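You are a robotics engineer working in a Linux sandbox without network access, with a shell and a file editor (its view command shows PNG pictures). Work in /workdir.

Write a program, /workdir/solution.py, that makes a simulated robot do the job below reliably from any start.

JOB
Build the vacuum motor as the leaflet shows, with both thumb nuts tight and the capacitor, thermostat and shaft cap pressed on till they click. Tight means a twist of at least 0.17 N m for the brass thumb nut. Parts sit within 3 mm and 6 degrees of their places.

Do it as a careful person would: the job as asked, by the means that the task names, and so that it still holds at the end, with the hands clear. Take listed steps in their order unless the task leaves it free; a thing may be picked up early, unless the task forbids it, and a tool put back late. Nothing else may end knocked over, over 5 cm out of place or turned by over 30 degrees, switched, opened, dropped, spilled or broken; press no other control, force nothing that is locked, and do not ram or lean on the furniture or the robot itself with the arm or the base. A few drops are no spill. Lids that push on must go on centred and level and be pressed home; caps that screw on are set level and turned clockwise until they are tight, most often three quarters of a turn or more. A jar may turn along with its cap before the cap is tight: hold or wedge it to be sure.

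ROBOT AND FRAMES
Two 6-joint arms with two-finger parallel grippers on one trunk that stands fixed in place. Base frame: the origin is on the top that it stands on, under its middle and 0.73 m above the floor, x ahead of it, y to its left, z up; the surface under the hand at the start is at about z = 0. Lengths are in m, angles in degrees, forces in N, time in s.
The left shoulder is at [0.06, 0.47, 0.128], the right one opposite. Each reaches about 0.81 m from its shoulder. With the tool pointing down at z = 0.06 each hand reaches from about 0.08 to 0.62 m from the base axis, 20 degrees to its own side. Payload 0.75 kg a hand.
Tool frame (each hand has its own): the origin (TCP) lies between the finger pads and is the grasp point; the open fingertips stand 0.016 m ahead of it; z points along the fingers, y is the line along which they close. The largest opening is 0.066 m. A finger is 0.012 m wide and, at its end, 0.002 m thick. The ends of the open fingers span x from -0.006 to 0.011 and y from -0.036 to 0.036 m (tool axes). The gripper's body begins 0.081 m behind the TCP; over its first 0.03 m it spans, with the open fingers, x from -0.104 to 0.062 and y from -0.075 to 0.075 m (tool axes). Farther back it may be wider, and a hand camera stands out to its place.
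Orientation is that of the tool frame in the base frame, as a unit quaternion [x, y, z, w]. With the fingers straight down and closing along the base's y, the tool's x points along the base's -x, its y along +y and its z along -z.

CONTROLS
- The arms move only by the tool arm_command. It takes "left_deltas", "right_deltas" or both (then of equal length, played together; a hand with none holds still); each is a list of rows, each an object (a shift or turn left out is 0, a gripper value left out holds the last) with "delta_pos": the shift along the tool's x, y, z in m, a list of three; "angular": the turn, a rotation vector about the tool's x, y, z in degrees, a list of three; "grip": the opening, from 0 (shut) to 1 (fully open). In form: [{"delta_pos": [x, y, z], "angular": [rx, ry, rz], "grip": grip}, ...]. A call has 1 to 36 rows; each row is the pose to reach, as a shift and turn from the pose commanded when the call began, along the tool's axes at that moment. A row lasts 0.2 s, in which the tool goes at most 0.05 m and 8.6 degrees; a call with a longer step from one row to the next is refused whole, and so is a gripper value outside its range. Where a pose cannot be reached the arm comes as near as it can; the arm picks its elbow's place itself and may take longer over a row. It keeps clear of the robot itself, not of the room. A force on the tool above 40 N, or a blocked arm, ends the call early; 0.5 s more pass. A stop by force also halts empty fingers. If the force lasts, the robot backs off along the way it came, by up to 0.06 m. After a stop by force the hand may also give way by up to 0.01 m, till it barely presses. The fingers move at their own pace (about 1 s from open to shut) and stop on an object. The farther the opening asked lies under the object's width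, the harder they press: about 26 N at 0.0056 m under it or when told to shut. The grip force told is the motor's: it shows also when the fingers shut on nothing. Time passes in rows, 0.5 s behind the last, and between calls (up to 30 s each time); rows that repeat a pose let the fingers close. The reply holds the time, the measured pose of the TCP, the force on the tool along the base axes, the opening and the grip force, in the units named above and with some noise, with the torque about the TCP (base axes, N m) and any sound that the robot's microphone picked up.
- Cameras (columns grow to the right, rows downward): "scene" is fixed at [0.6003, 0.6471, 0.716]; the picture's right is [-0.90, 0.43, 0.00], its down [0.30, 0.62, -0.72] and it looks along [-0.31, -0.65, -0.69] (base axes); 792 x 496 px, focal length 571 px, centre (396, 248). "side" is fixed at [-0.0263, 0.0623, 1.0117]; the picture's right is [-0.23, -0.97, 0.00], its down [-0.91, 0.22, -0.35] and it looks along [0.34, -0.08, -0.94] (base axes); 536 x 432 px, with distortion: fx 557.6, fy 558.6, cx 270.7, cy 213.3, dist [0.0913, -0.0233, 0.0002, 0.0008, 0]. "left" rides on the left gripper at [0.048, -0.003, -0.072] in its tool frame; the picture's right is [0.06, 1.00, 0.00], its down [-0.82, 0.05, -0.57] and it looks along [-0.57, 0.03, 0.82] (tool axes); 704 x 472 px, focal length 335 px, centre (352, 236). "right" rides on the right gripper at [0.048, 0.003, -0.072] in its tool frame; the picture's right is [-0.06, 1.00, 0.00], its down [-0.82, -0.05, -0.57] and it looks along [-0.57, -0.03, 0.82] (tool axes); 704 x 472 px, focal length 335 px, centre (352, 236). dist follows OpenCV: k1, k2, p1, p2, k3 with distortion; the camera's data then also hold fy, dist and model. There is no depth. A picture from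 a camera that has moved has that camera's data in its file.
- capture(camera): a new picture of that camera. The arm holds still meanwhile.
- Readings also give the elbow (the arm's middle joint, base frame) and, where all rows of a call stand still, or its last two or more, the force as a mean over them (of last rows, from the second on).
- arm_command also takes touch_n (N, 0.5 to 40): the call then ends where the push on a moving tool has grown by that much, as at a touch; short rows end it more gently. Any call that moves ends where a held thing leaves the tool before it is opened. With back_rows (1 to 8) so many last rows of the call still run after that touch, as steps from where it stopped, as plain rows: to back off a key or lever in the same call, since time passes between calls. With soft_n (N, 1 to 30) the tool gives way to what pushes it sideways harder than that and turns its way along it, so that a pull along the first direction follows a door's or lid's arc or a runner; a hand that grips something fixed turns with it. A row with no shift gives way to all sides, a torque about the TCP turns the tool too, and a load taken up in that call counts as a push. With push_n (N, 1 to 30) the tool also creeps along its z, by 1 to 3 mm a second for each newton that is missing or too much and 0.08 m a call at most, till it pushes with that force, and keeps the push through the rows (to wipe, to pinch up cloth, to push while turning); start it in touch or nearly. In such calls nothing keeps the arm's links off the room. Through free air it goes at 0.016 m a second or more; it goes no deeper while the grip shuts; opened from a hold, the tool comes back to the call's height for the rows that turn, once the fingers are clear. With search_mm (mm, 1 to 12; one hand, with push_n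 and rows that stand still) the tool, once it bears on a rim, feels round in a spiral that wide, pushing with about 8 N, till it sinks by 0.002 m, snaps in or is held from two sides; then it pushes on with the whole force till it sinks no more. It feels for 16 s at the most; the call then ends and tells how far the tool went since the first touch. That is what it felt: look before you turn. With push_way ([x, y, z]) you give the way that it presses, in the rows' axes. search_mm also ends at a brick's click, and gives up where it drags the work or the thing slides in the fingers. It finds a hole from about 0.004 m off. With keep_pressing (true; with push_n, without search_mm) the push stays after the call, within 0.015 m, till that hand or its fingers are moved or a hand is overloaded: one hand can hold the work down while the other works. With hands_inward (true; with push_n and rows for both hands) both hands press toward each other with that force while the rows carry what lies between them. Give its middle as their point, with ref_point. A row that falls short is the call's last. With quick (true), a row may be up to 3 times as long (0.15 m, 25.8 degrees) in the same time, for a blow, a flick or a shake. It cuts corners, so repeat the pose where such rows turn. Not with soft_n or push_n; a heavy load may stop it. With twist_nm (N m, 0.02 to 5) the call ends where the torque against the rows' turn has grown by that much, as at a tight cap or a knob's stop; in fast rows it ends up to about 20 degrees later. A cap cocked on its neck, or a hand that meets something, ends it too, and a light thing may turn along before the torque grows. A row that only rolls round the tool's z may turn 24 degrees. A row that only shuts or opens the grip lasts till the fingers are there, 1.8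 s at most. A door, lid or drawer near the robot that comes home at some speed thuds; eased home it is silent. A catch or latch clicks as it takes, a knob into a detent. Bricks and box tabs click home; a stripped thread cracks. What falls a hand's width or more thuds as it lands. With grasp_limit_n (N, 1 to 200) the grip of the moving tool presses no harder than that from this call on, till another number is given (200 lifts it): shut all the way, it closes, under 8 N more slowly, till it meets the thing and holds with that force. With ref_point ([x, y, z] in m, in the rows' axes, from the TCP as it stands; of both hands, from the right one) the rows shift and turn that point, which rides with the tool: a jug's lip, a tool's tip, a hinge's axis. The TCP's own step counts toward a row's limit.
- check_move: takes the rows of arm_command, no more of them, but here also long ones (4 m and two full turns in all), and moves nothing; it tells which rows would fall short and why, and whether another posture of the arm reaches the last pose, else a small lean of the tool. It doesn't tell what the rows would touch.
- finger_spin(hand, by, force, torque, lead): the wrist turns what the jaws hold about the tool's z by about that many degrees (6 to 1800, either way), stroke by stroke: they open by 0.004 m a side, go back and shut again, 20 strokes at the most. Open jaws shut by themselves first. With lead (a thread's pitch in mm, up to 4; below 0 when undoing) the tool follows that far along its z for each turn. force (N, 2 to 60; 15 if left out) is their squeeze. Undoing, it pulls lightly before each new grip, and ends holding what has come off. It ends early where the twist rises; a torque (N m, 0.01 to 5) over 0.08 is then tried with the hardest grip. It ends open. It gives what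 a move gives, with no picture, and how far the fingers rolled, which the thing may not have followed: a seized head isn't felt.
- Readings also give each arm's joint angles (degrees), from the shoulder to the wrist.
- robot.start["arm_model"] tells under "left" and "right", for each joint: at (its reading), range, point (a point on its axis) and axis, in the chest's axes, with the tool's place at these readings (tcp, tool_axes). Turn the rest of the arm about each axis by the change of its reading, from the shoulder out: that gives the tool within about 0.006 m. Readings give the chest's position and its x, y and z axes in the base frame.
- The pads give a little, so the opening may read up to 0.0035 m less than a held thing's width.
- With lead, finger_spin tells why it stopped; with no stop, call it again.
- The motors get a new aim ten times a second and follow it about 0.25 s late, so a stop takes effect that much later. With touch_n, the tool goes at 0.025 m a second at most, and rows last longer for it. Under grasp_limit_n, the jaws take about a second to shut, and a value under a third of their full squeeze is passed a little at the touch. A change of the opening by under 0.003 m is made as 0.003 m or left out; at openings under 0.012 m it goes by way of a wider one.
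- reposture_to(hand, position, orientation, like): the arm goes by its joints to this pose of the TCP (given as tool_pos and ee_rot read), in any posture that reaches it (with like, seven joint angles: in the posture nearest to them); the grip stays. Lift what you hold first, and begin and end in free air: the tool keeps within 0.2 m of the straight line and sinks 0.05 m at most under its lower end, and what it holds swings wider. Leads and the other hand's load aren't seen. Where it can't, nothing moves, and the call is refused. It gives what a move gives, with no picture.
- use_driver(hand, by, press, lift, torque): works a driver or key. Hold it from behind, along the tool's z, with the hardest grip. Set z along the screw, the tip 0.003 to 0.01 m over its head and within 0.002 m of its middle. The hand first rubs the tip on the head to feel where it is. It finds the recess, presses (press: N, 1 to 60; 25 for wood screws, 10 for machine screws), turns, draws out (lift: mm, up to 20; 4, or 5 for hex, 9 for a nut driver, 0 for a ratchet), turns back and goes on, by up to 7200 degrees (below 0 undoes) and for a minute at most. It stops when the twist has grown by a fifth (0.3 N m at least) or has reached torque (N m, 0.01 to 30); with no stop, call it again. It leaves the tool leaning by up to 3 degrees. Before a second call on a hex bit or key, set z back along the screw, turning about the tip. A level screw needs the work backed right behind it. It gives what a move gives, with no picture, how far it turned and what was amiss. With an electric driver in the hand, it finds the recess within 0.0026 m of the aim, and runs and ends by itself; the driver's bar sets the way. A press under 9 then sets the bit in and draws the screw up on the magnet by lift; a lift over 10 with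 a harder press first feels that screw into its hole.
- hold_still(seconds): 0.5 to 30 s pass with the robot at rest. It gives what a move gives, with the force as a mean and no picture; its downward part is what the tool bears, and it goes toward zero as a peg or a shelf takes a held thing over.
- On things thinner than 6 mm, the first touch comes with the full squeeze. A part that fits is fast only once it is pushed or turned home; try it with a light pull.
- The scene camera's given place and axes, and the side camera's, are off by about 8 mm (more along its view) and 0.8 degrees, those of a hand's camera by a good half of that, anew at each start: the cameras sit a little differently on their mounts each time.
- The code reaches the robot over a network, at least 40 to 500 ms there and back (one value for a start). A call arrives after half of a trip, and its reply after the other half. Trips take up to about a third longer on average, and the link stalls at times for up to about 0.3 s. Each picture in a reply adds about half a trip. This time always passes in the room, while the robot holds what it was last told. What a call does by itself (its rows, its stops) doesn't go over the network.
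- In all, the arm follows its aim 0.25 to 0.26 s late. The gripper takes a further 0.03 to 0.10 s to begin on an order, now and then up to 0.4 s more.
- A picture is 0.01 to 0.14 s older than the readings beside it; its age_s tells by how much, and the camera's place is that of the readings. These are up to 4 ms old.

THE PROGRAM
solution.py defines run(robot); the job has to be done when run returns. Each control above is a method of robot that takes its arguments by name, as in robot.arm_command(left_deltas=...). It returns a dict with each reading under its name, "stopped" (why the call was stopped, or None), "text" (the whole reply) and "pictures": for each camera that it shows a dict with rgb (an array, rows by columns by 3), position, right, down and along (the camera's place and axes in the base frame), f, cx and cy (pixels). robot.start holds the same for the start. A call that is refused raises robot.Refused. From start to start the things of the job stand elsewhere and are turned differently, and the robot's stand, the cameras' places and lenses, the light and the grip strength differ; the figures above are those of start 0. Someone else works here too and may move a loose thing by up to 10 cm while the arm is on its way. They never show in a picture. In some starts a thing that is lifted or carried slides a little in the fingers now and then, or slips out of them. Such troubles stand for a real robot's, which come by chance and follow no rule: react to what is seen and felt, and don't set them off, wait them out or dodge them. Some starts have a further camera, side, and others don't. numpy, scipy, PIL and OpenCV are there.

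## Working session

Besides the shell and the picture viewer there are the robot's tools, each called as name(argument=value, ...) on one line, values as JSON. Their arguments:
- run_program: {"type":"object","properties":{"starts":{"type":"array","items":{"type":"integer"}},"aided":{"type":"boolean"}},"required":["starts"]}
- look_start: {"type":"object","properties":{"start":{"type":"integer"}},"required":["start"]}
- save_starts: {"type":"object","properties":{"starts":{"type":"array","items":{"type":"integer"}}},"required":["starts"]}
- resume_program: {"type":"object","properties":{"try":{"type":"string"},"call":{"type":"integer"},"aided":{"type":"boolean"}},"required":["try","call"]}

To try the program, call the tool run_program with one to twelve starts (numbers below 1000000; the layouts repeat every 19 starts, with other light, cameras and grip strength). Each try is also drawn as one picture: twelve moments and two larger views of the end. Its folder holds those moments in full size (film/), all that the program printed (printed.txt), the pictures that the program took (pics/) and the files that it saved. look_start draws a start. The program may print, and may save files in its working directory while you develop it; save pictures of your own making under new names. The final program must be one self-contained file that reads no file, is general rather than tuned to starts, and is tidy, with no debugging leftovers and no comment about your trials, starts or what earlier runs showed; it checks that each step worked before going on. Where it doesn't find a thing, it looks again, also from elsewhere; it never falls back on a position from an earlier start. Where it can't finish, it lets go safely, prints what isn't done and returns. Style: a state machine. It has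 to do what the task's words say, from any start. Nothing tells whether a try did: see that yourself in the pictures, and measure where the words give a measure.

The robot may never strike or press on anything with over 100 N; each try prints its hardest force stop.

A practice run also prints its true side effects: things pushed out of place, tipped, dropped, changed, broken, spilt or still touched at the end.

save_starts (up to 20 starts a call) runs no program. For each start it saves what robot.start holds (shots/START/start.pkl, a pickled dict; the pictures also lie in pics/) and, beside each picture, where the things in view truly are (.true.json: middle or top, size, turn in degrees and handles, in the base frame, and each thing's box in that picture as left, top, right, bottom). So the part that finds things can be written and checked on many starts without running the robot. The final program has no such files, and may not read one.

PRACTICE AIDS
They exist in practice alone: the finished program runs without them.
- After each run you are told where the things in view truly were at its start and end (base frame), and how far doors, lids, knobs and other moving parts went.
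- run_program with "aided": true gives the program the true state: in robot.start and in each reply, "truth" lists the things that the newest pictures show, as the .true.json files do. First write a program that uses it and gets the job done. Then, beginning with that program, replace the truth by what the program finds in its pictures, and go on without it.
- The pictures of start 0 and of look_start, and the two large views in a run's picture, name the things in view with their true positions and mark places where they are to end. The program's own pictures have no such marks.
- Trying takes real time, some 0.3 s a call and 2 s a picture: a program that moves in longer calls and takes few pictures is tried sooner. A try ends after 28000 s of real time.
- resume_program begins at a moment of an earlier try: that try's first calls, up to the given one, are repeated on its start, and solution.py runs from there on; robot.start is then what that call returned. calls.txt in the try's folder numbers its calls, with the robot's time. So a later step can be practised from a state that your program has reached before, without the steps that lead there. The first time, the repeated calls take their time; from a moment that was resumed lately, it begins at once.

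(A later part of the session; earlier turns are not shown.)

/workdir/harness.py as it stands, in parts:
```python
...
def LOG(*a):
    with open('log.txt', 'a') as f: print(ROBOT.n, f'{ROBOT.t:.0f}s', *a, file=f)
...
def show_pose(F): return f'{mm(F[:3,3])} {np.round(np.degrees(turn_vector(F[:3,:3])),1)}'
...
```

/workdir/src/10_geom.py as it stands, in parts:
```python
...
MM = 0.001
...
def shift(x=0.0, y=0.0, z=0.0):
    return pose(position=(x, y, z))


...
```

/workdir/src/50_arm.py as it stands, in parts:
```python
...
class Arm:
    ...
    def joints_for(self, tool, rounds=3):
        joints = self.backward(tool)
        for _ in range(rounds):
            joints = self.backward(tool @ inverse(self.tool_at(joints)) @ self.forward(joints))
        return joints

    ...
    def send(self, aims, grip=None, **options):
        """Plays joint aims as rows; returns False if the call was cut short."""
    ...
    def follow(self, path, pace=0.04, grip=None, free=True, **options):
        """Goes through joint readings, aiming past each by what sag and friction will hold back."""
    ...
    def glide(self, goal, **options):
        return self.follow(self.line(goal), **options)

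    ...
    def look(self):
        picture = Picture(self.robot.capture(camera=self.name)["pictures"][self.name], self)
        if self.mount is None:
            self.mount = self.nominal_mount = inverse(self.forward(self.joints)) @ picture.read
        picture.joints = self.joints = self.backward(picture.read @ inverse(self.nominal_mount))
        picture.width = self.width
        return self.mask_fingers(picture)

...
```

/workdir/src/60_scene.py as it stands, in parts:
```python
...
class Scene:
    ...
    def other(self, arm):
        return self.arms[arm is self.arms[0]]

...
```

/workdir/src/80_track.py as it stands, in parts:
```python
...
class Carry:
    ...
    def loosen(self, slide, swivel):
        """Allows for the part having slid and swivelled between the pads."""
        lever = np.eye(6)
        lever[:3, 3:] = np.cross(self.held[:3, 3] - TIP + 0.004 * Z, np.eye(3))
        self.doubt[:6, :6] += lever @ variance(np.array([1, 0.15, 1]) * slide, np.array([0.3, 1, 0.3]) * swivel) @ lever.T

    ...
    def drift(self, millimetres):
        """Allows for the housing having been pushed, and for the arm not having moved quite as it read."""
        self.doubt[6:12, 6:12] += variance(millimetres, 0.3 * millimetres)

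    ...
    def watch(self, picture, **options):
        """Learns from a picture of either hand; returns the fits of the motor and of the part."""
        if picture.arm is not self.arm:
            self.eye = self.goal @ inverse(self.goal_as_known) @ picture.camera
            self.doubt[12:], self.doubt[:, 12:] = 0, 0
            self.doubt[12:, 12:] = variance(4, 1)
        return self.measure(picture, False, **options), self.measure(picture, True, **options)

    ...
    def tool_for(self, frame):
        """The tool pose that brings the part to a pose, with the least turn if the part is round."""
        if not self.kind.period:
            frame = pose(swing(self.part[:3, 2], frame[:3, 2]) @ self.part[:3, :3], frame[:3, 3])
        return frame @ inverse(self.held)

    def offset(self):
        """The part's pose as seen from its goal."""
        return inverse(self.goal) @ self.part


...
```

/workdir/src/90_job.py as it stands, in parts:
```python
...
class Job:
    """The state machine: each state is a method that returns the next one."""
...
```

```bash
cd /workdir && cat src/70_plan.py src/75_steps.py src/80_track.py src/90_job.py
```

```text
# ---------------------------------------------------------------- choosing arm, grasp and resting places

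class Grasp:
    """A way to hold a part: frame is the tool's pose in the part's frame, bite how far the tips pass the pinch."""

    def __init__(self, grip, lean, bite):
        y, z, across, width = grip
        axes = tool_axes(lean, across - 90)
        self.frame = pose(axes, np.array([0, y, z]) * MM - axes @ (TIP - bite * MM * Z))
        self.grip, self.width, self.lean = grip, width * MM, lean
        self.cost = (5 - bite) / 6


@functools.lru_cache(maxsize=None)
def grasps_of(kind):
    leans = [lean for lean in range(-180, 180, 5) if lean % 10 == 0 or lean % 45 == 0]
    grasps = [Grasp(grip, lean, bite) for grip in kind.grips for lean in leans for bite in (5, 3, 1)]
    return [grasp for grasp in grasps if hand_distances(kind.shape.cloud, grasp.frame, grasp.width + 0.003).min() > 0]


class Site:
    """A place at which a part is taken or left: the hand must be free there and up to rise above it."""

    def __init__(self, scene, kind, frame, obstacles, rise=0.045, slack=0.014, least=0.002, leans=(-58, 58)):
        self.scene, self.kind, self.frame, self.rise, self.slack, self.least = scene, kind, frame, rise, slack, least
        self.leans, self.known, self.stances = leans, {}, {}
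        self.frames = frame @ kind.twins()
        away = np.linalg.norm((obstacles - frame[:3, 3])[:, :2], axis=1)
        close = (away < 0.07) & (obstacles[:, 2] > frame[2, 3] - 0.025)
        self.obstacles = np.vstack([obstacles[close], thinned(obstacles[~close & (away < 0.26)], 0.008)])

    def opening(self, grasp):
        return min(grasp.width + self.slack, OPENING)

    def strains(self, arm):
        """For each grasp and each of the part's like poses, how awkward it is for the arm; infinite if out of reach."""
        if arm not in self.known:
            tools = self.frames @ np.array([grasp.frame for grasp in grasps_of(self.kind)])[:, None]
            leans, askew = np.degrees(np.arctan2(-tools[..., 2, 0], -tools[..., 2, 2])), abs(tools[..., 2, 1])
            usable = (leans > self.leans[0] - 2) & (leans < self.leans[1] + 2) & (askew < 0.55)
            joints = arm.joints_for(np.array([tools[usable], shift(z=self.rise) @ tools[usable]]), 1)
            spare = arm.spare(joints).min(0)
            strain = 4 / np.maximum(spare, 1) + abs(joints[0, :, 3]) / 120 + abs(joints[0, :, 5]) / 500
            self.known[arm] = 2 * askew + abs(leans - 12) / 80 + np.where(usable, 0, np.inf)
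            self.known[arm][usable] += np.where(spare > 2, strain, np.inf)
        return self.known[arm]

    def stance(self, arm, index):
        """The cost of the best of the part's like poses for this arm and grasp, and that pose."""
        if (arm, index) not in self.stances:
            best, strains = (math.inf, None), self.strains(arm)[index]
            for twin in np.argsort(strains):
                if strains[twin] + 0.4 < best[0]:
                    cost = strains[twin] + self.crowding(self.frames[twin], grasps_of(self.kind)[index])
                    best = min(best, (cost, self.frames[twin]), key=lambda stance: stance[0])
            self.stances[arm, index] = best
        return self.stances[arm, index]

    def crowding(self, frame, grasp):
        least = np.ones(2)
        for height in np.linspace(0, self.rise, 2 + int(self.rise / 0.04)):
            least = np.minimum(least, self.scene.clearance(shift(z=height) @ frame @ grasp.frame, self.opening(grasp), self.obstacles))
            if least[0] < self.least or least[1] < 0.006:
                return math.inf
        return 0.002 / (least[0] - self.least + 0.002) + 0.006 / least[1]


class Move:
    """One arm takes a part at one site and leaves it at another."""

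    def __init__(self, arm, index, source, target, cost):
        self.arm, self.grasp, self.source, self.target, self.cost = arm, grasps_of(source.kind)[index], source, target, cost
        self.start, self.end = source.stance(arm, index)[1], target.stance(arm, index)[1]


def best_move(source, target, limit=math.inf):
    """The cheapest move between two sites, if it costs less than the limit."""
    best, own = None, np.array([grasp.cost for grasp in grasps_of(source.kind)])
    for arm in source.scene.arms:
        bounds = own + source.strains(arm).min(1)
        if bounds.min() < limit:
            bounds += target.strains(arm).min(1)
            for index in np.argsort(bounds):
                if bounds[index] + 0.6 < limit and source.stance(arm, index)[1] is not None:
                    cost = own[index] + source.stance(arm, index)[0] + target.stance(arm, index)[0]
                    if cost < limit:
                        best, limit = Move(arm, index, source, target, cost), cost
    return best


def free_spots(scene, thing, count=6):
    """Places on the bench with the most room, not near each other."""
    grid = np.mgrid[0.10:0.46:0.012, -0.36:0.36:0.012].reshape(2, -1).T
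    room = cKDTree(scene.obstacles([thing])[:, :2]).query(grid)[0]
    edge = abs(np.minimum(grid - scene.mat[0], scene.mat[1] - grid).min(1))
    reach = np.min([np.linalg.norm(grid - arm.shoulder[:2], axis=1) for arm in scene.arms], 0)
    size = min(thing.kind.shape.radius, 0.05)
    worth = np.minimum(room - size, 0.055) - 0.06 * abs(grid[:, 1]) - 0.2 * np.maximum(0.3 - reach, 0)
    worth[(edge < size + 0.012) | (room < size + 0.012)] = -np.inf
    spots = []
    while len(spots) < count and worth.max() > -np.inf:
        spots.append(grid[worth.argmax()])
        worth[np.linalg.norm(grid - spots[-1], axis=1) < 0.09] = -np.inf
    return spots


def rests(scene, thing, spot, upright):
    """The sites at which a part can be put down at a spot, upright or on its side."""
    kind, shape, obstacles = thing.kind, thing.kind.shape, scene.obstacles([thing])
    plan = cKDTree(obstacles[np.linalg.norm(obstacles[:, :2] - spot, axis=1) < shape.radius + 0.02, :2])
    for rotations in kind.postures(30):
        for rotation in rotations:
            if rotation[2, 2] > 0.99 if upright else abs(rotation[2, 2]) < 0.01:
                cloud = (shape.cloud - shape.centre) @ rotation.T
                cloud += [*spot, scene.ground(spot) - cloud[:, 2].min()]
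                level = np.ptp(scene.ground(cloud[cloud[:, 2] < cloud[:, 2].min() + 0.014], 0.006)) == 0
                if level and plan.query(cloud[:, :2])[0].min() > 0.01:
                    yield Site(scene, kind, pose(rotation, cloud[0] - rotation @ shape.cloud[0]), obstacles)


def next_move(scene, thing, goal):
    """The move that takes a part to its goal or, if no grasp suits both ends, to a better resting place."""
    source = Site(scene, thing.kind, thing.frame, scene.obstacles([thing]))
    best = best_move(source, goal)
    limit = best.cost - 1.5 if best else math.inf
    if limit < 2.5:
        return best
    spots = free_spots(scene, thing)
    standing = [site for spot in spots for site in rests(scene, thing, spot, True)]
    lying = [site for spot in spots for site in rests(scene, thing, spot, False)]
    for stops, onward in ((standing, [goal]), (lying, [goal]), (lying, standing[:1] + standing[-1:])):
        for stop in stops:
            first = best_move(source, stop, limit)
            for site in onward if first else ():
                second = best_move(stop, site, limit - first.cost / 2)
                if second and (site is goal or best_move(site, goal)):
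                    best, limit = first, (first.cost + second.cost) / 2
            if limit < 2.5:
                break
        if best:
            return best
    return None


# ---------------------------------------------------------------- the leaflet

class Step:
    """A part goes to a place on the housing; gates are the heights above it at which something has to enter."""

    def __init__(self, name, place, gates, yaw=0, ending="rest", leans=(-50, 50), drop=0):
        self.kind, self.ending, self.leans = KINDS[name], ending, leans
        self.place = pose(about(Z, yaw), np.array(place) * MM)
        self.gates, self.drop = np.array(gates) * MM, drop * MM

    def site(self, scene, thing):
        return Site(scene, self.kind, scene.housing @ shift(z=self.drop) @ self.place, scene.obstacles([thing]),
                    self.gates[0] + 0.012, 0.007, 0.0005, self.leans)


STEPS = [
    Step("thermostat", (27, -41.8, DECK), [5.5], ending="click", leans=(-30, 30)),
    Step("capacitor", (-26, -40.9, DECK), [5.7], ending="click", leans=(-30, 30)),
    Step("bearing", (0, 0, DECK), [4.6], drop=2),
    *[Step("steel spacer", (s * STUD, 0, DECK), [114]) for s in SIDES],
    Step("field coil", (0, 0, 69.5), [82]),
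    Step("armature", (0, 0, 33.8), [75, 22], leans=(-56, 56)),
    Step("brush plate", (0, 0, 99), [80, 59, 26]),
    *[Step("brush", (0, s * PIN, 119), [14], yaw=90 - 90 * s) for s in SIDES],
    *[Step("nylon spacer", (s * STUD, 0, 119), [39]) for s in SIDES],
    Step("end bracket", (0, 0, 137.6), [56, 20.4]),
    *[Step("thumb nut", (s * STUD, 0, 143.3), [14.7], ending="screw", leans=(0, 0)) for s in SIDES],
    Step("bearing", (0, 0, 143.3), [50.5, 4.7], drop=2),
    Step("fan", (0, 0, 155.1), [38.7]),
    Step("shaft cap", (0, 0, 183.8), [10], ending="click", leans=(-30, 30))]


# ---------------------------------------------------------------- following a held part

def sight_noise(frame):
    """How far a good fit may be off: little across the line of sight, more along it."""
    distance = np.linalg.norm(frame[:3, 3])
    return variance(np.array([0.6, 0.6, 6]) * distance, 0.3, swing(Z, frame[:3, 3]))


class Carry:
    """A part in the fingers, and where its goal lies as the arm that holds it reckons.

    The unknowns are three poses: the part's in the hand, the goal's, and that of the other hand's camera.
    """

    def __init__(self, scene, move):
        self.scene, self.arm, self.kind, self.grasp = scene, move.arm, move.source.kind, move.grasp
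        self.held, self.goal, self.eye = inverse(move.grasp.frame), np.eye(4), np.eye(4)
        self.members = []
        self.doubt = np.zeros((18, 18))
        self.loosen(2.0, 4.0)

    @property
    def part(self):
        return self.arm.tool @ self.held

    def loosen(self, slide, swivel):
        """Allows for the part having slid and swivelled between the pads."""
        lever = np.eye(6)
        lever[:3, 3:] = np.cross(self.held[:3, 3] - TIP + 0.004 * Z, np.eye(3))
        self.doubt[:6, :6] += lever @ variance(np.array([1, 0.15, 1]) * slide, np.array([0.3, 1, 0.3]) * swivel) @ lever.T

    def aim_at(self, place):
        """Takes a place on the housing as the goal."""
        self.goal = self.scene.housing @ place
        self.members = [(shape, inverse(place) @ seat) for shape, seat in self.scene.built]
        self.doubt[6:], self.doubt[:, 6:] = 0, 0
        self.doubt[6:12, 6:12] = variance(3, 1)

    def drift(self, millimetres):
        """Allows for the housing having been pushed, and for the arm not having moved quite as it read."""
        self.doubt[6:12, 6:12] += variance(millimetres, 0.3 * millimetres)

    def measure(self, picture, of_part, least=0.4, **options):
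        """Fits the part or the motor in a picture and learns from that; returns the fit if it is good."""
        tool, own = self.arm.tool, picture.arm is self.arm

        def predict(change, of_part=of_part):
            camera = tool @ self.arm.mount if own else nudge(self.eye, change[12:])
            return inverse(camera) @ (tool @ nudge(self.held, change[:6]) if of_part else nudge(self.goal, change[6:12]))

        part, motor = predict(np.zeros(18), True), predict(np.zeros(18), False)
        screens = [(shape, motor @ seat) for shape, seat in self.members] if of_part else [(self.kind.shape, part)]
        screens += [] if own else hand_at(part @ inverse(self.held), self.grasp.width)
        members = [(self.kind.shape, np.eye(4))] if of_part else self.members
        found, change, doubt = fit_and_learn(picture, members, predict, self.doubt, sight_noise, screens=screens, **options)
        if found.score < least or found.shown < 0.15:
            return None
        self.held, self.goal, self.eye = (nudge(*pair) for pair in zip((self.held, self.goal, self.eye), change.reshape(3, 6)))
        self.doubt = doubt
        return found

    def watch(self, picture, **options):
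        """Learns from a picture of either hand; returns the fits of the motor and of the part."""
        if picture.arm is not self.arm:
            self.eye = self.goal @ inverse(self.goal_as_known) @ picture.camera
            self.doubt[12:], self.doubt[:, 12:] = 0, 0
            self.doubt[12:, 12:] = variance(4, 1)
        return self.measure(picture, False, **options), self.measure(picture, True, **options)

    @property
    def goal_as_known(self):
        return self.scene.housing @ inverse(self.members[0][1])

    def tool_for(self, frame):
        """The tool pose that brings the part to a pose, with the least turn if the part is round."""
        if not self.kind.period:
            frame = pose(swing(self.part[:3, 2], frame[:3, 2]) @ self.part[:3, :3], frame[:3, 3])
        return frame @ inverse(self.held)

    def offset(self):
        """The part's pose as seen from its goal."""
        return inverse(self.goal) @ self.part


def lookout(scene, arm, target, blockers, obstacles, unlike=()):
    """Tool poses from which the arm's camera has a free view of some points, the best first.

    blockers are (shape, pose) bodies that may hide them; unlike are lines of sight that are known already.
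    """
    middle, options = target.mean(0), []
    for distance, lean, aside in itertools.product((0.17, 0.2, 0.24), (20, 35, 48), range(-60, 61, 20)):
        tool = viewpoint(arm, middle, distance, tool_axes(lean, heading(middle - arm.shoulder) + aside))
        joints = arm.joints_for(tool)
        if arm.spare(joints) > 2 and min(scene.clearance(tool, OPENING, obstacles)) > 0.02:
            to_camera, line = inverse(tool @ arm.mount), tool[:3, :3] @ SIGHT
            covered = hidden(apply(to_camera, target), [(shape, to_camera @ frame) for shape, frame in blockers]).mean()
            likeness = max([(unit(line[:2]) @ unit(known[:2])) ** 2 for known in unlike], default=0)
            options.append((2 * covered + likeness + 5 * distance + abs(aside) / 150 + abs(lean - 40) / 60, tool))
    return [tool for _, tool in sorted(options, key=lambda option: option[0])]


# ---------------------------------------------------------------- the job

SURVEY = [(0.24, 0.42, 0.22, -10), (0.37, 0.40, 0.22, -5), (0.37, 0.22, 0.235, 3), (0.33, 0.07, 0.235, 7),
          (0.22, 0.05, 0.235, 0), (0.12, 0.07, 0.23, 0), (0.11, 0.24, 0.22, -5), (0.24, 0.24, 0.225, -10)]
HOUSING_VIEWS = [(0.28, 12, 0, 0), (0.25, 22, 0, 85), (0.25, 28, 50, 0), (0.34, 42, 0, 0), (0.25, 28, -50, 0),
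                 (0.25, 22, 0, -85), (0.23, 32, 0, -150)]


class Job:
    """The state machine: each state is a method that returns the next one."""

    def __init__(self, robot):
        self.robot = robot
        self.arms = [Arm(robot, name) for name in ("left", "right")]
        self.scene = Scene(self.arms)
        self.todo = list(STEPS)
        self.thing = self.move = self.carry = None

    def run(self, state):
        while state:
            state = state()

    @property
    def step(self):
        return self.todo[0]

    def go(self, arm, tool, opening=OPENING):
        """Takes a hand, with what it holds, through free air to a pose; returns False if there is no way."""
        carry = self.carry if self.carry and self.carry.arm is arm else None
        load = carry and (carry.kind.shape, carry.held)
        path = self.scene.route(arm, tool, carry.grasp.width if carry else max(opening, arm.width), load)
        if path is None:
            return False
        if not arm.follow(path, 0.03 if carry else 0.04, None if carry else opening):
            raise Trouble("the arm was stopped on its way")
        return True

    def park(self, arm):
        home = pose(tool_axes(0, 0), (0.25, arm.side * 0.42, 0.25))
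        if np.linalg.norm(gap(arm.tool, home)[:3]) > 0.03 and not self.go(arm, home):
            raise Trouble("there is no way to the resting place")

    def tour(self, arm):
        return [arm.look() for x, y, z, lean in SURVEY if self.go(arm, pose(tool_axes(lean, 0), (x, arm.side * y, z)))]

    def stock(self):
        return {kind: sum(step.kind is kind for step in self.todo) if kind.grips else 1 for kind in KINDS.values()}

    # ------------------------------------------------------------ states

    def survey(self):
        """Looks over the bench with both hands, and learns the arms' errors from views of the housing."""
        scene, overview, close_ups = self.scene, [], []
        for arm in self.arms[::-1]:
            arm.follow([arm.joints_for(pose(tool_axes(10, -arm.side * 30), (0.28, arm.side * 0.3, 0.27)))])
            self.park(arm)
        for arm in self.arms:
            pictures = self.tour(arm)
            arm.find_fingers(pictures)
            overview += pictures
            deck = find_deck(overview, scene) if scene.housing is None else apply(scene.housing, DECK * MM * Z)
            for distance, lean, aside, roll in HOUSING_VIEWS:
                tool = viewpoint(arm, deck, distance, tool_axes(lean, heading(deck - arm.shoulder) + arm.side * aside, arm.side * roll))
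                if arm.reaches(tool) and self.go(arm, tool):
                    close_ups.append(arm.look())
                    if scene.housing is None:
                        scene.put_housing(sight_housing(close_ups[-1], scene, deck))
            self.park(arm)
        if len(scene.calibrate(close_ups)) < 6:
            raise Trouble("the housing was not found")
        scene.mat = find_mat(overview)
        scene.things = spot(overview, scene, self.stock())
        return self.choose

    def choose(self):
        """Picks the part for the next step and plans its next move."""
        if not self.todo:
            return None
        goal = apply(self.scene.housing @ self.step.place, np.zeros(3))
        things = [thing for thing in self.scene.things if thing.kind is self.step.kind]
        self.thing = min(things, key=lambda thing: np.linalg.norm(thing.centre - goal))
        return self.plan

    def plan(self):
        self.goal = self.step.site(self.scene, self.thing)
        self.move = next_move(self.scene, self.thing, self.goal)
        if self.move is None:
            raise Trouble("no grasp was found")
        return self.approach

    def approach(self):
        """Hovers over the part and looks again; plans anew if it lies otherwise than was thought."""
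        scene, move, thing = self.scene, self.move, self.thing
        self.park(scene.other(move.arm))
        if not self.go(move.arm, shift(z=move.source.rise) @ move.start @ move.grasp.frame):
            raise Trouble("there is no way to the part")
        picture = move.arm.look()
        seen = spot([picture], scene, {thing.kind: 1}, thing.centre, 0.02)
        if not seen:
            raise Trouble("the part is not where it was")
        self.thing = scene.things[scene.things.index(thing)] = sharpened(seen[0], with_odds(picture, scene))
        start = thing.kind.nearest_twin(self.thing.frame, move.start)
        if np.linalg.norm(self.thing.centre - thing.centre) > 0.008 or np.linalg.norm(gap(start, move.start)[3:]) > 0.12:
            return self.plan
        move.start = start
        return self.grasp

    def grasp(self):
        move, arm = self.move, self.move.arm
        tool = move.start @ move.grasp.frame
        up = unit(Z - tool[2, 1] * tool[:3, 1])
        arm.glide(shift(*up * 0.025) @ tool, grip=move.source.opening(move.grasp))
        arm.glide(shift(*up * 0.004) @ tool, pace=0.01)
        arm.steer(shift(*up * 0.001) @ tool)
        arm.steer(tool)
        arm.grip(0)
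        self.scene.things.remove(self.thing)
        self.carry = Carry(self.scene, move)
        arm.glide(shift(z=0.035) @ tool, pace=0.01)
        if not self.carry.measure(arm.look(), True, tries=12):
            raise Trouble("the part is not in the fingers")
        return self.bring if move.target is self.goal else self.put_down

    def put_down(self):
        """Leaves the part where it can be taken with a better grasp."""
        move, carry, arm = self.move, self.carry, self.move.arm
        if not self.go(arm, shift(z=0.03) @ move.end @ move.grasp.frame):
            raise Trouble("there is no way to the resting place")
        carry.loosen(0.5, 2)
        carry.measure(arm.look(), True, tries=6)
        tool = carry.tool_for(move.end)
        arm.glide(shift(z=0.008) @ tool, pace=0.01)
        arm.glide(shift(z=-0.004) @ tool, pace=0.004, free=False)
        arm.relax()
        self.thing = Thing(carry.kind, carry.part)
        self.scene.things.append(self.thing)
        self.let_go(move.target.opening(move.grasp), move.target.rise)
        return self.plan

    def let_go(self, opening, rise):
        arm, self.carry = self.carry.arm, None
        arm.grip(opening)
        arm.glide(shift(z=rise) @ arm.tool, pace=0.015)

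    def bring(self):
        """Holds the part over its place, and the other hand's camera beside it."""
        scene, move, carry, step = self.scene, self.move, self.carry, self.step
        arm, helper = move.arm, scene.other(move.arm)
        twin = shift(z=-step.drop) @ inverse(scene.housing) @ move.end
        carry.aim_at(shift(z=step.gates[0]) @ twin)
        if not self.go(arm, shift(z=0.012) @ carry.goal @ move.grasp.frame):
            raise Trouble("there is no way to the motor")
        lowest = shift(z=-0.012 - step.gates[0]) @ arm.tool
        obstacles = np.vstack([scene.obstacles(), arm.cloud(), arm.cloud(lowest), apply(carry.part, carry.kind.shape.cloud)])
        blockers = hand_at(arm.tool, move.grasp.width) + [(shape, scene.housing @ seat) for shape, seat in scene.built]
        target = apply(carry.goal, post(0, 0, 0.008, 0.002, 0.015))
        views = lookout(scene, helper, target, blockers, obstacles, [target.mean(0) - (arm.tool @ arm.mount)[:3, 3]])
        if not any(self.go(helper, tool) for tool in views[:5]):
            raise Trouble("the other hand finds no view")
        return self.insert

    def insert(self):
        return None


def run(robot):
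    job = Job(robot)
    job.run(job.survey)
```

```bash
cd /workdir && cat harness.py exp.py build.sh dbg.py resume.txt
```

```text
# ======== DEV HARNESS
import pickle, io, os, time, traceback, json
np.set_printoptions(precision=1, suppress=True, linewidth=200)
class Proxy:
    def __init__(s, r, n=0): s._r, s.n, s.t, s.start, s.Refused = r, n, 0, r.start, r.Refused
    def __getattr__(s, k):
        f = getattr(s._r, k)
        def call(**kw):
            s.n += 1; out = f(**kw); s.t = out.get('t', s.t); s.last = out
            if k != 'capture' and (out.get('stopped') or 'ound' in out['text']): LOG('  !', k, out.get('stopped'), out['text'][-220:].replace('\n', ' '))
            return out
        return call
def _shared():
    d = {}
    for k, v in list(globals().items()):
        if isinstance(v, (Shape, Hull)) or (isinstance(v, type) and k[0].isupper() and v.__module__ == Job.__module__): d['g:' + k] = v
    for k, v in KINDS.items(): d['k:' + k] = v
    for i, v in enumerate(STEPS): d[f's:{i}'] = v
    return d
def _new(cls): return cls.__new__(cls)
def snapshot(obj, path):
    ids = {id(v): k for k, v in _shared().items()}; ids[id(_new)] = 'new'
    class P(pickle.Pickler):
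        def persistent_id(s, o):
            if isinstance(o, Proxy): return 'robot'
            if isinstance(o, Picture): return 'none'
            return ids.get(id(o))
        def reducer_override(s, o):
            if id(type(o)) in ids and not isinstance(o, BaseException):
                st = dict(o.__dict__)
                if isinstance(o, Site): st.update(known={}, stances={})
                if isinstance(o, Arm): st['reply'] = {k: v for k, v in st['reply'].items() if k != 'pictures'}
                return _new, (type(o),), st
            return NotImplemented
    with open(path, 'wb') as f: P(f).dump(obj)
def unsnap(path, robot):
    d = {**_shared(), 'robot': robot, 'none': None, 'new': _new}
    class U(pickle.Unpickler):
        def persistent_load(s, k): return d[k]
    return U(open(path, 'rb')).load()
_log = []
def LOG(*a):
    with open('log.txt', 'a') as f: print(ROBOT.n, f'{ROBOT.t:.0f}s', *a, file=f)
def mm(v): return np.round(np.asarray(v) * 1e3, 1)
def show_pose(F): return f'{mm(F[:3,3])} {np.round(np.degrees(turn_vector(F[:3,:3])),1)}'
def draw(picture, bodies, name):
    k = 2; im = cv2.resize(picture.rgb, None, fx=k, fy=k, interpolation=cv2.INTER_CUBIC)
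    for j, (mem, fr, scr) in enumerate(bodies):
        P, T = visible_edges(picture, mem, fr, scr, limit=1500); uv = picture.project(apply(fr, P))
        for u, v in (uv[picture.in_view(uv)] + .5) * k - .5:
            cv2.circle(im, (int(round(u * 16)), int(round(v * 16))), 11, [(255, 0, 255), (0, 255, 255)][j % 2], -1, cv2.LINE_AA, 4)
    os.makedirs('dbg', exist_ok=True); cv2.imwrite(f'dbg/{name}.jpg', im[..., ::-1])
_fal = fit_and_learn; _drawn = [None, []]
def fit_and_learn(picture, members, predict, doubt, noise, **o):
    out = _fal(picture, members, predict, doubt, noise, **o)
    if len(doubt) < 30:
        if _drawn[0] is not picture: _drawn[:] = picture, []
        _drawn[1].append((members, out[0].frame, o.get('screens', ())))
        draw(picture, _drawn[1], f'{ROBOT.n:04d}_{picture.arm.name}')
        LOG(f'    fit {picture.arm.name[0]} n{len(members)} {out[0].score:.2f} shown {out[0].shown:.2f} d', mm(gap(predict(np.zeros(len(doubt))), out[0].frame)[:3]))
    return out
_sharp = sharpened
def sharpened(s, v):
    o = _sharp(s, v); draw(o.view, [([(o.kind.shape, np.eye(4))], inverse(o.view.camera) @ o.frame, ())], f'{ROBOT.n:04d}_{o.view.arm.name}')
    LOG(f'    seen {o.kind.name} q{o.quality:.2f} at', mm(o.centre), 'was', mm(s.centre), f'tilt {angle_between(o.frame[:3,2],Z):.0f}'); return o
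def wrap_state(name):
    f = getattr(Job, name)
    def g(self):
        os.makedirs('snap', exist_ok=True); snapshot((self, name), f'snap/{ROBOT.n}.pkl') if not os.path.exists(f'snap/{ROBOT.n}.pkl') else None
        LOG(name.upper(), self.todo[0].kind.name if self.todo else '', f'cpu{time.process_time():.0f}')
        if STOP(self, name): raise KeyboardInterrupt
        try: out = f(self)
        except Trouble as t: LOG('  TROUBLE', t); raise
        if name == 'plan' and self.move: mv = self.move; LOG('  move', mv.arm.name, 'lean', mv.grasp.lean, mv.grasp.grip, f'cost {mv.cost:.1f}', 'goal' if mv.target is self.goal else mm(mv.end[:3, 3]))
        return out
    g.__name__ = name; setattr(Job, name, g)
def STOP(job, name): return False
def PREP(job): pass
def run(robot):
    global ROBOT
    src = open('/workdir/src/90_job.py').read().split('--- states')[1]
    import re
    names = set(re.findall(r'def (\w+)\(self\):', src)) & (set(re.findall(r'self\.(\w+)\b(?!\()', open('/workdir/src/90_job.py').read())) | {'survey'})
    for name in names: wrap_state(name)
    try:
        if robot.start['t'] > 0.5:
            d, n = open('/workdir/resume.txt').read().split(); ROBOT = Proxy(robot, int(n))
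            job, state = unsnap(f'/workdir/runs/{d}/snap/{n}.pkl', ROBOT)
        else:
            ROBOT = Proxy(robot); job, state = Job(ROBOT), 'survey'
        PREP(job)
        job.run(getattr(job, state))
    except KeyboardInterrupt: pass
    except Exception: LOG(traceback.format_exc()); print(traceback.format_exc()[-400:])
    print('calls', ROBOT.n, 't', ROBOT.t)
def PREP(job):
    for a in job.arms: a.way=np.zeros(6)
def insert(self):
    c=self.carry;a=c.arm;h=self.scene.other(a)
    def see():
        c.drift(.3);c.loosen(.3,1)
        for w in (a,h): c.watch(w.look(),tries=9)
        LOG('seen',show_pose(c.offset()))
    def say(t): LOG(t,show_pose(c.offset()),a.reply['left_contact_force'],a.reply['stopped'],a.reply['text'].split('chest axes')[1].split('\n',1)[1:])
    see();see()
    a.glide(c.tool_for(c.goal@shift(x=.0013,z=.004)));say('near')
    a.glide(c.tool_for(c.goal@shift(x=.0013,z=-.003)),pace=.003,free=False);say('touch');see()
    a.send([a.aim]*3,push_n=10,search_mm=3,push_way=(-a.tool[2,:3]).tolist());say('search');LOG(a.reply['text']);see()
    a.send([a.aim]*8,push_n=25,push_way=(-a.tool[2,:3]).tolist());say('push');LOG(a.reply['text']);see()
    a.send([a.aim]*2);say('hold')
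    a.grip(.024);say('open')
    a.send([a.aim]*2);say('hold')
Job.insert=insert
#!/bin/bash
# build.sh [extra files]: concatenates src and extras into solution.py
cd /workdir; cat src/*.py "$@" > solution.py; python3 -m py_compile solution.py && wc -l solution.py
# python3 dbg.py run cols scale n1 n2 ...
from dev import *
import sys
d=sorted(glob.glob(f'runs/{sys.argv[1]}*'))[0];ims=[]
for n in sys.argv[4:]:
    f=glob.glob(f'{d}/dbg/{int(n):04d}_*.jpg')
    if f: im=np.array(Image.open(f[0]).convert('RGB'))
    else: im=cv2.resize(np.array(Image.open(glob.glob(f'{d}/pics/{int(n):03d}_*.png')[0]).convert('RGB')),None,fx=2,fy=2)
    im=np.ascontiguousarray(im[:720,304:1104]);cv2.putText(im,n,(10,50),0,1.6,(255,255,0),3);ims.append(im)
sheet(ims,int(sys.argv[2]),'v/a.png',float(sys.argv[3]))
010_start2 92
```

View /workdir/start0/pics/000_scene.png

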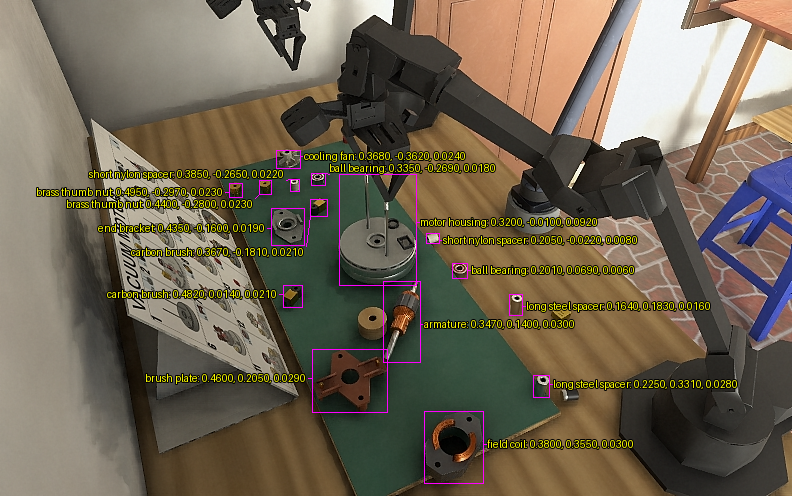

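```bash
cd /workdir && ls runs runs/015_start2 && cat runs/015_start2/log.txt | cut -c1-250 | tail -60; cat dev.py | head -60
```

```text
runs:
002_start0
003_start0
004_start0
005_start1
006_start0
006_start1
007_start0
007_start1
008_start10
008_start2
008_start3
008_start4
008_start5
008_start6
008_start7
008_start8
008_start9
009_start11
009_start12
009_start13
009_start14
009_start15
009_start16
009_start17
009_start18
010_start2
011_start2
012_start2
013_start2
014_start2
015_start2

runs/015_start2:
calls.txt
dbg
film
film.png
log.txt
pics
printed.txt
snap
solution.py
101 258s t: 258.1
left_tool_pos: [0.2804, 0.056, 0.0816]
left_ee_rot: [0.117, 0.987, -0.015, 0.111]
left_contact_force: [-5.1, -11.4, 13.9]
left_mean force: [-2.15, -0.94, 10.75]
left_moment: [0.2, 0.22, 0.04]
left_width: 0.0146
left_finger_force: 33.1
left_joint angles: [66.2, 20.7, 0.0, 91.1, -11.5, 60.7, 57.6]
left_elbow: [0.125, 0.3221, 0.3882]
right_tool_pos: [0.2702, -0.068, 0.1512]
right_ee_rot: [-0.649, 0.655, 0.268, 0.28]
right_contact_force: [-0.7, -1.3, 0.8]
right_mean force: [-0.22, -0.79, 1.78]
right_moment: [-0.03, 0.02, 0.0]
right_width: 0.066
right_finger_force: 0.1
right_joint angles: [51.5, 0.9, 0.0, 116.0, 49.5, 34.4, -72.8]
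right_elbow: [0.1, -0.4199, 0.427]
left joints allow a turn about the tool's z of: [230.0, -110.0]
the left tool went since the first touch: [0.0, 0.0018, -0.0003]
chest position: [-0.0002, -0.0, 0.1282]
chest axes: [[1.0, 0.0, 0.0001], [0.0, 1.0, 0.0], [-0.0001, 0.0, 1.0]]
102 258s     fit l n1 0.76 shown 0.55 d [ 0.2  0.  -0.8]
102 258s     fit l n1 0.63 shown 0.47 d [-0.  -0.1  0.2]
103 258s     fit r n1 0.67 shown 1.00 d [ 0.5 -0.   0.3]
103 258s     fit r n1 0.44 shown 1.00 d [-0. -0. -0.]
103 258s seen [ 0.   0.4 -4.3] [-1.9  0.7 -2.5]
104 262s push [ 0.6  0.3 -6.1] [-2.6  0.1 -2.9] [-8.7, -3.5, 25.9] None ['heard: snap']
104 262s t: 262.5
left_tool_pos: [0.2807, 0.056, 0.0798]
left_ee_rot: [0.12, 0.986, -0.022, 0.115]
left_contact_force: [-8.7, -3.5, 25.9]
left_mean force: [-8.22, -5.0, 24.62]
left_moment: [0.42, 0.53, 0.23]
left_width: 0.0146
left_finger_force: 32.9
left_joint angles: [66.2, 20.3, 0.0, 92.1, -11.6, 59.1, 57.5]
left_elbow: [0.1253, 0.3242, 0.3891]
right_tool_pos: [0.2701, -0.068, 0.151]
right_ee_rot: [-0.649, 0.655, 0.268, 0.279]
right_contact_force: [0.3, -0.3, 0.7]
right_mean force: [-0.16, -0.71, 1.05]
right_moment: [-0.07, 0.0, 0.01]
right_width: 0.066
right_finger_force: 0.0
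right_joint angles: [51.5, 0.9, 0.0, 116.0, 49.5, 34.4, -72.8]
right_elbow: [0.1, -0.4199, 0.427]
left joints allow a turn about the tool's z of: [230.0, -110.0]
chest position: [-0.0002, -0.0, 0.1282]
chest axes: [[1.0, 0.0, 0.0002], [0.0, 1.0, 0.0001], [-0.0002, -0.0001, 1.0]]
heard: snap
105 262s     fit l n1 0.77 shown 0.54 d [ 0.3  0.2 -0.3]
105 262s     fit l n1 0.64 shown 0.47 d [-0.   0.1 -0.1]
106 262s     fit r n1 0.67 shown 1.00 d [ 0.2 -0.   0.4]
106 262s     fit r n1 0.24 shown 1.00 d [ 0.  0. -0.]
106 262s seen [ 0.6 -0.1 -5.9] [-2.5  0.6 -2.9]
107 266s hold [ 0.7  0.  -6.1] [-2.5  0.6 -3. ] [-9.4, -3.0, 25.8] None []
108 267s open [ 1.3 -2.7 -5.6] [-3.1  0.2 -2.6] [-8.3, -4.8, 21.6] None []
109 268s hold [ 1.3 -2.7 -5.6] [-3.1  0.2 -2.6] [-8.2, -4.0, 22.6] None []
import json, numpy as np, cv2
from PIL import Image
from scipy.spatial.transform import Rotation as Rot
np.set_printoptions(precision=4,suppress=True,linewidth=200)
def load(path):
    d=json.load(open(path+'.json'))
    d={k:(np.array(v) if isinstance(v,list) else v) for k,v in d.items()}
    d['rgb']=np.array(Image.open(path+'.png').convert('RGB'))
    return d
def ray(p,u,v):
    d=p['along']+p['right']*(u-p['cx'])/p['f']+p['down']*(v-p['cy'])/p['f']
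    return p['position'],d/np.linalg.norm(d)
def tri(rays):
    A=0;b=0
    for o,d in rays:
        M=np.eye(3)-np.outer(d,d);A=A+M;b=b+M@o
    return np.linalg.solve(A,b)
def sheet(ims,cols,out,scale=1):
    ims=[np.array(Image.open(i).convert('RGB')) if isinstance(i,str) else i for i in ims]
    if scale!=1: ims=[cv2.resize(i,None,fx=scale,fy=scale,interpolation=cv2.INTER_AREA if scale<1 else cv2.INTER_CUBIC) for i in ims]
    h=max(i.shape[0] for i in ims);w=max(i.shape[1] for i in ims)
    W=np.zeros((h*((len(ims)+cols-1)//cols),w*cols,3),np.uint8)
    for k,i in enumerate(ims): W[k//cols*h:k//cols*h+i.shape[0],k%cols*w:k%cols*w+i.shape[1]]=i
    Image.fromarray(W).save(out)
import glob
def pics(run):
    return [f[:-4] for f in sorted(glob.glob(f'runs/{run}*/pics/*.png')) if not f.split('/')[-1].startswith('000_')]
def src(*names):
    g={}
    for f in sorted(glob.glob('/workdir/src/*.py')):
        if not names or f.split('/')[-1][:2] in names: exec(compile(open(f).read(),f,'exec'),g)
    import types;m=types.ModuleType('m');m.__dict__.update(g);m.G=g;return m
def overlay(m,pic,bodies,k=2,crop=None,screens=()):
    im=cv2.resize(pic.rgb,None,fx=k,fy=k,interpolation=cv2.INTER_CUBIC);allp=[]
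    for j,(mem,fr) in enumerate(bodies):
        P,T=m.visible_edges(pic,mem,fr,screens,limit=3000)
        uv=pic.project(m.apply(fr,P));allp.append(uv)
        for u,v in (uv+.5)*k-.5:
            if abs(u)<1e4 and abs(v)<1e4: cv2.circle(im,(int(round(u*16)),int(round(v*16))),10,[(255,0,255),(0,255,255),(255,255,0),(0,0,255)][j%4],-1,cv2.LINE_AA,4)
    if crop:
        uv=allp[0];c=(uv.min(0)+uv.max(0))/2*k;x0=int(np.clip(c[0]-crop/2,0,im.shape[1]-crop));y0=int(np.clip(c[1]-crop/2,0,max(0,im.shape[0]-crop)))
        im=im[y0:y0+crop,x0:x0+crop]
    return im
import pickle
class _R: pass
def restore(m,run):
    "arms, scene, pictures of a survey run"
    d=sorted(glob.glob(f'runs/{run}*'))[0];S=pickle.load(open(d+'/log.pkl','rb'));n=int(d.split('start')[1])
    r=_R();r.start=pickle.load(open(f'shots/{n%19}/start.pkl','rb'))
    arms=[m.Arm(r,h) for h in('left','right')]
    for a,(e,mo,no) in zip(arms,S['arms']): a.errors,a.mount,a.nominal_mount=e,mo,no
    sc=m.Scene(arms);sc.place,sc.doubt=S['place'],S['doubt'];sc.housing=sc.housing_at(sc.place);P=[]
    for f,(h,tag,j,w) in zip(pics(d[5:]+'/../'+d[5:]) if 0 else [f[:-4] for f in sorted(glob.glob(d+'/pics/*.png')) if not f.split('/')[-1].startswith('000_')],S['log']):
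        a=arms[h=='right'];p=m.Picture(load(f),a);p.joints,p.width,p.tag=j,w,tag;a.mask_fingers(p);P.append(p)
    return sc,P
def truth(n):
    T={}
    for f in glob.glob(f'shots/{n%19}/pics/*.true.json'):
        for t in json.load(open(f))['things']: T[t['name'],tuple(t['centre'])]=t
    return list(T.values())
```

```bash
cd /workdir && cat > exp.py <<'EOF'
def PREP(job):
    for a in job.arms: a.way=np.zeros(6)
def insert(self):
    c=self.carry;a=c.arm;h=self.scene.other(a);D=[]
    def see():
        c.drift(.3);c.loosen(.3,1)
        for w in (a,h): c.watch(w.look(),tries=9)
        LOG('seen',show_pose(c.offset()))
    def say(t):
        r=a.reply;D.append((t,a.aim.copy(),a.joints.copy(),r['left_contact_force'],r.get('left_mean force'),r['left_moment']))
        LOG(t,show_pose(c.offset()),np.round(a.aim-a.joints,2).tolist(),r['left_contact_force'],r['left_moment'],r['stopped'],r['text'].split('chest axes')[1].split('\n',1)[1:])
    see();see()
    a.glide(c.tool_for(c.goal@shift(z=.004)));say('near')
    a.glide(c.tool_for(c.goal@shift(z=-.003)),pace=.003,free=False);say('touch')
    base=a.aim.copy()
    for d in (3,6,9,12,15,18,21):
        q=a.joints_for(c.tool_for(c.goal@shift(z=-.003-d*MM)))
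        a.follow([q],pace=.003,free=False);say(f'deep{d}')
        if a.reply['stopped']: break
    a.follow([a.joints_for(c.tool_for(c.goal@shift(z=-.012)))],pace=.003,free=False);say('back')
    base=a.aim.copy()
    for j in range(6):
        for s in (1,2,-1,-2,0):
            aim=base+np.eye(6)[j]*s*(1,.7,.7,1,1,1.5)[j]
            a.send([aim]*4);say(f'j{j} {s}')
    pickle.dump(D,open('stiff.pkl','wb'))
Job.insert=insert
EOF
./build.sh harness.py exp.py; echo "010_start2 92" > resume.txt
```

```text
1891 solution.py
```

resume_program(try="010_start2", call=92)

```text
start 2: the program ran to its end; ended at 310 s after 44 calls; force stops 0; side effects: mo housing is still touched; mo thermostat is still touched; picture: runs/016_start2/film.png
truly, at the start (base frame, m): motor housing middle [0.318, 0.085, 0.092], turned -90.0 degrees; ball bearing middle [0.28, 0.214, 0.018], turned -18.0 degrees; ball bearing middle [0.374, -0.283, 0.018], turned 163.0 degrees; long steel spacer middle [0.175, 0.339, 0.016], turned -57.0 degrees; short nylon spacer middle [0.258, -0.179, 0.022], turned 114.0 degrees; long steel spacer middle [0.233, 0.31, 0.028], turned 87.0 degrees; short nylon spacer middle [0.398, -0.225, 0.022], turned 7.0 degrees; field coil middle [0.365, 0.412, 0.03], turned -96.0 degrees; armature middle [0.359, -0.046, 0.031], turned -71.0 degrees; brush plate middle [0.458, 0.3, 0.029], turned -90.0 degrees; carbon brush middle [0.345, 0.279, 0.021], turned -30.0 degrees; carbon brush middle [0.428, -0.134, 0.021], turned -139.0 degrees; end bracket middle [0.471, 0.138, 0.019], turned -107.0 degrees; cooling fan middle [0.331, -0.159, 0.024], turned 30.0 degrees; brass thumb nut middle [0.225, -0.065, 0.023], turned -51.0 degrees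; brass thumb nut middle [0.484, -0.182, 0.023], turned 90.0 degrees
truly, at the end (base frame, m): motor housing middle [0.318, 0.081, 0.092], turned -88.0 degrees; ball bearing middle [0.28, 0.214, 0.018], turned -18.0 degrees; ball bearing middle [0.374, -0.283, 0.018], turned 163.0 degrees; long steel spacer middle [0.175, 0.339, 0.016], turned -57.0 degrees; short nylon spacer middle [0.259, -0.179, 0.022], turned 114.0 degrees; long steel spacer middle [0.233, 0.31, 0.028], turned 87.0 degrees; short nylon spacer middle [0.399, -0.225, 0.022], turned 7.0 degrees; field coil middle [0.365, 0.412, 0.03], turned -96.0 degrees; armature middle [0.364, -0.058, 0.031], turned -71.0 degrees; brush plate middle [0.458, 0.3, 0.029], turned -90.0 degrees; carbon brush middle [0.345, 0.279, 0.021], turned -30.0 degrees; carbon brush middle [0.428, -0.134, 0.021], turned -139.0 degrees; end bracket middle [0.471, 0.137, 0.019], turned -107.0 degrees; cooling fan middle [0.332, -0.159, 0.024], turned 30.0 degrees; brass thumb nut middle [0.226, -0.065, 0.023], turned -51.0 degrees; brass thumb nut middle [0.485, -0.183, 0.023], turned 90.0 degrees
calls 136 t 310.0
```

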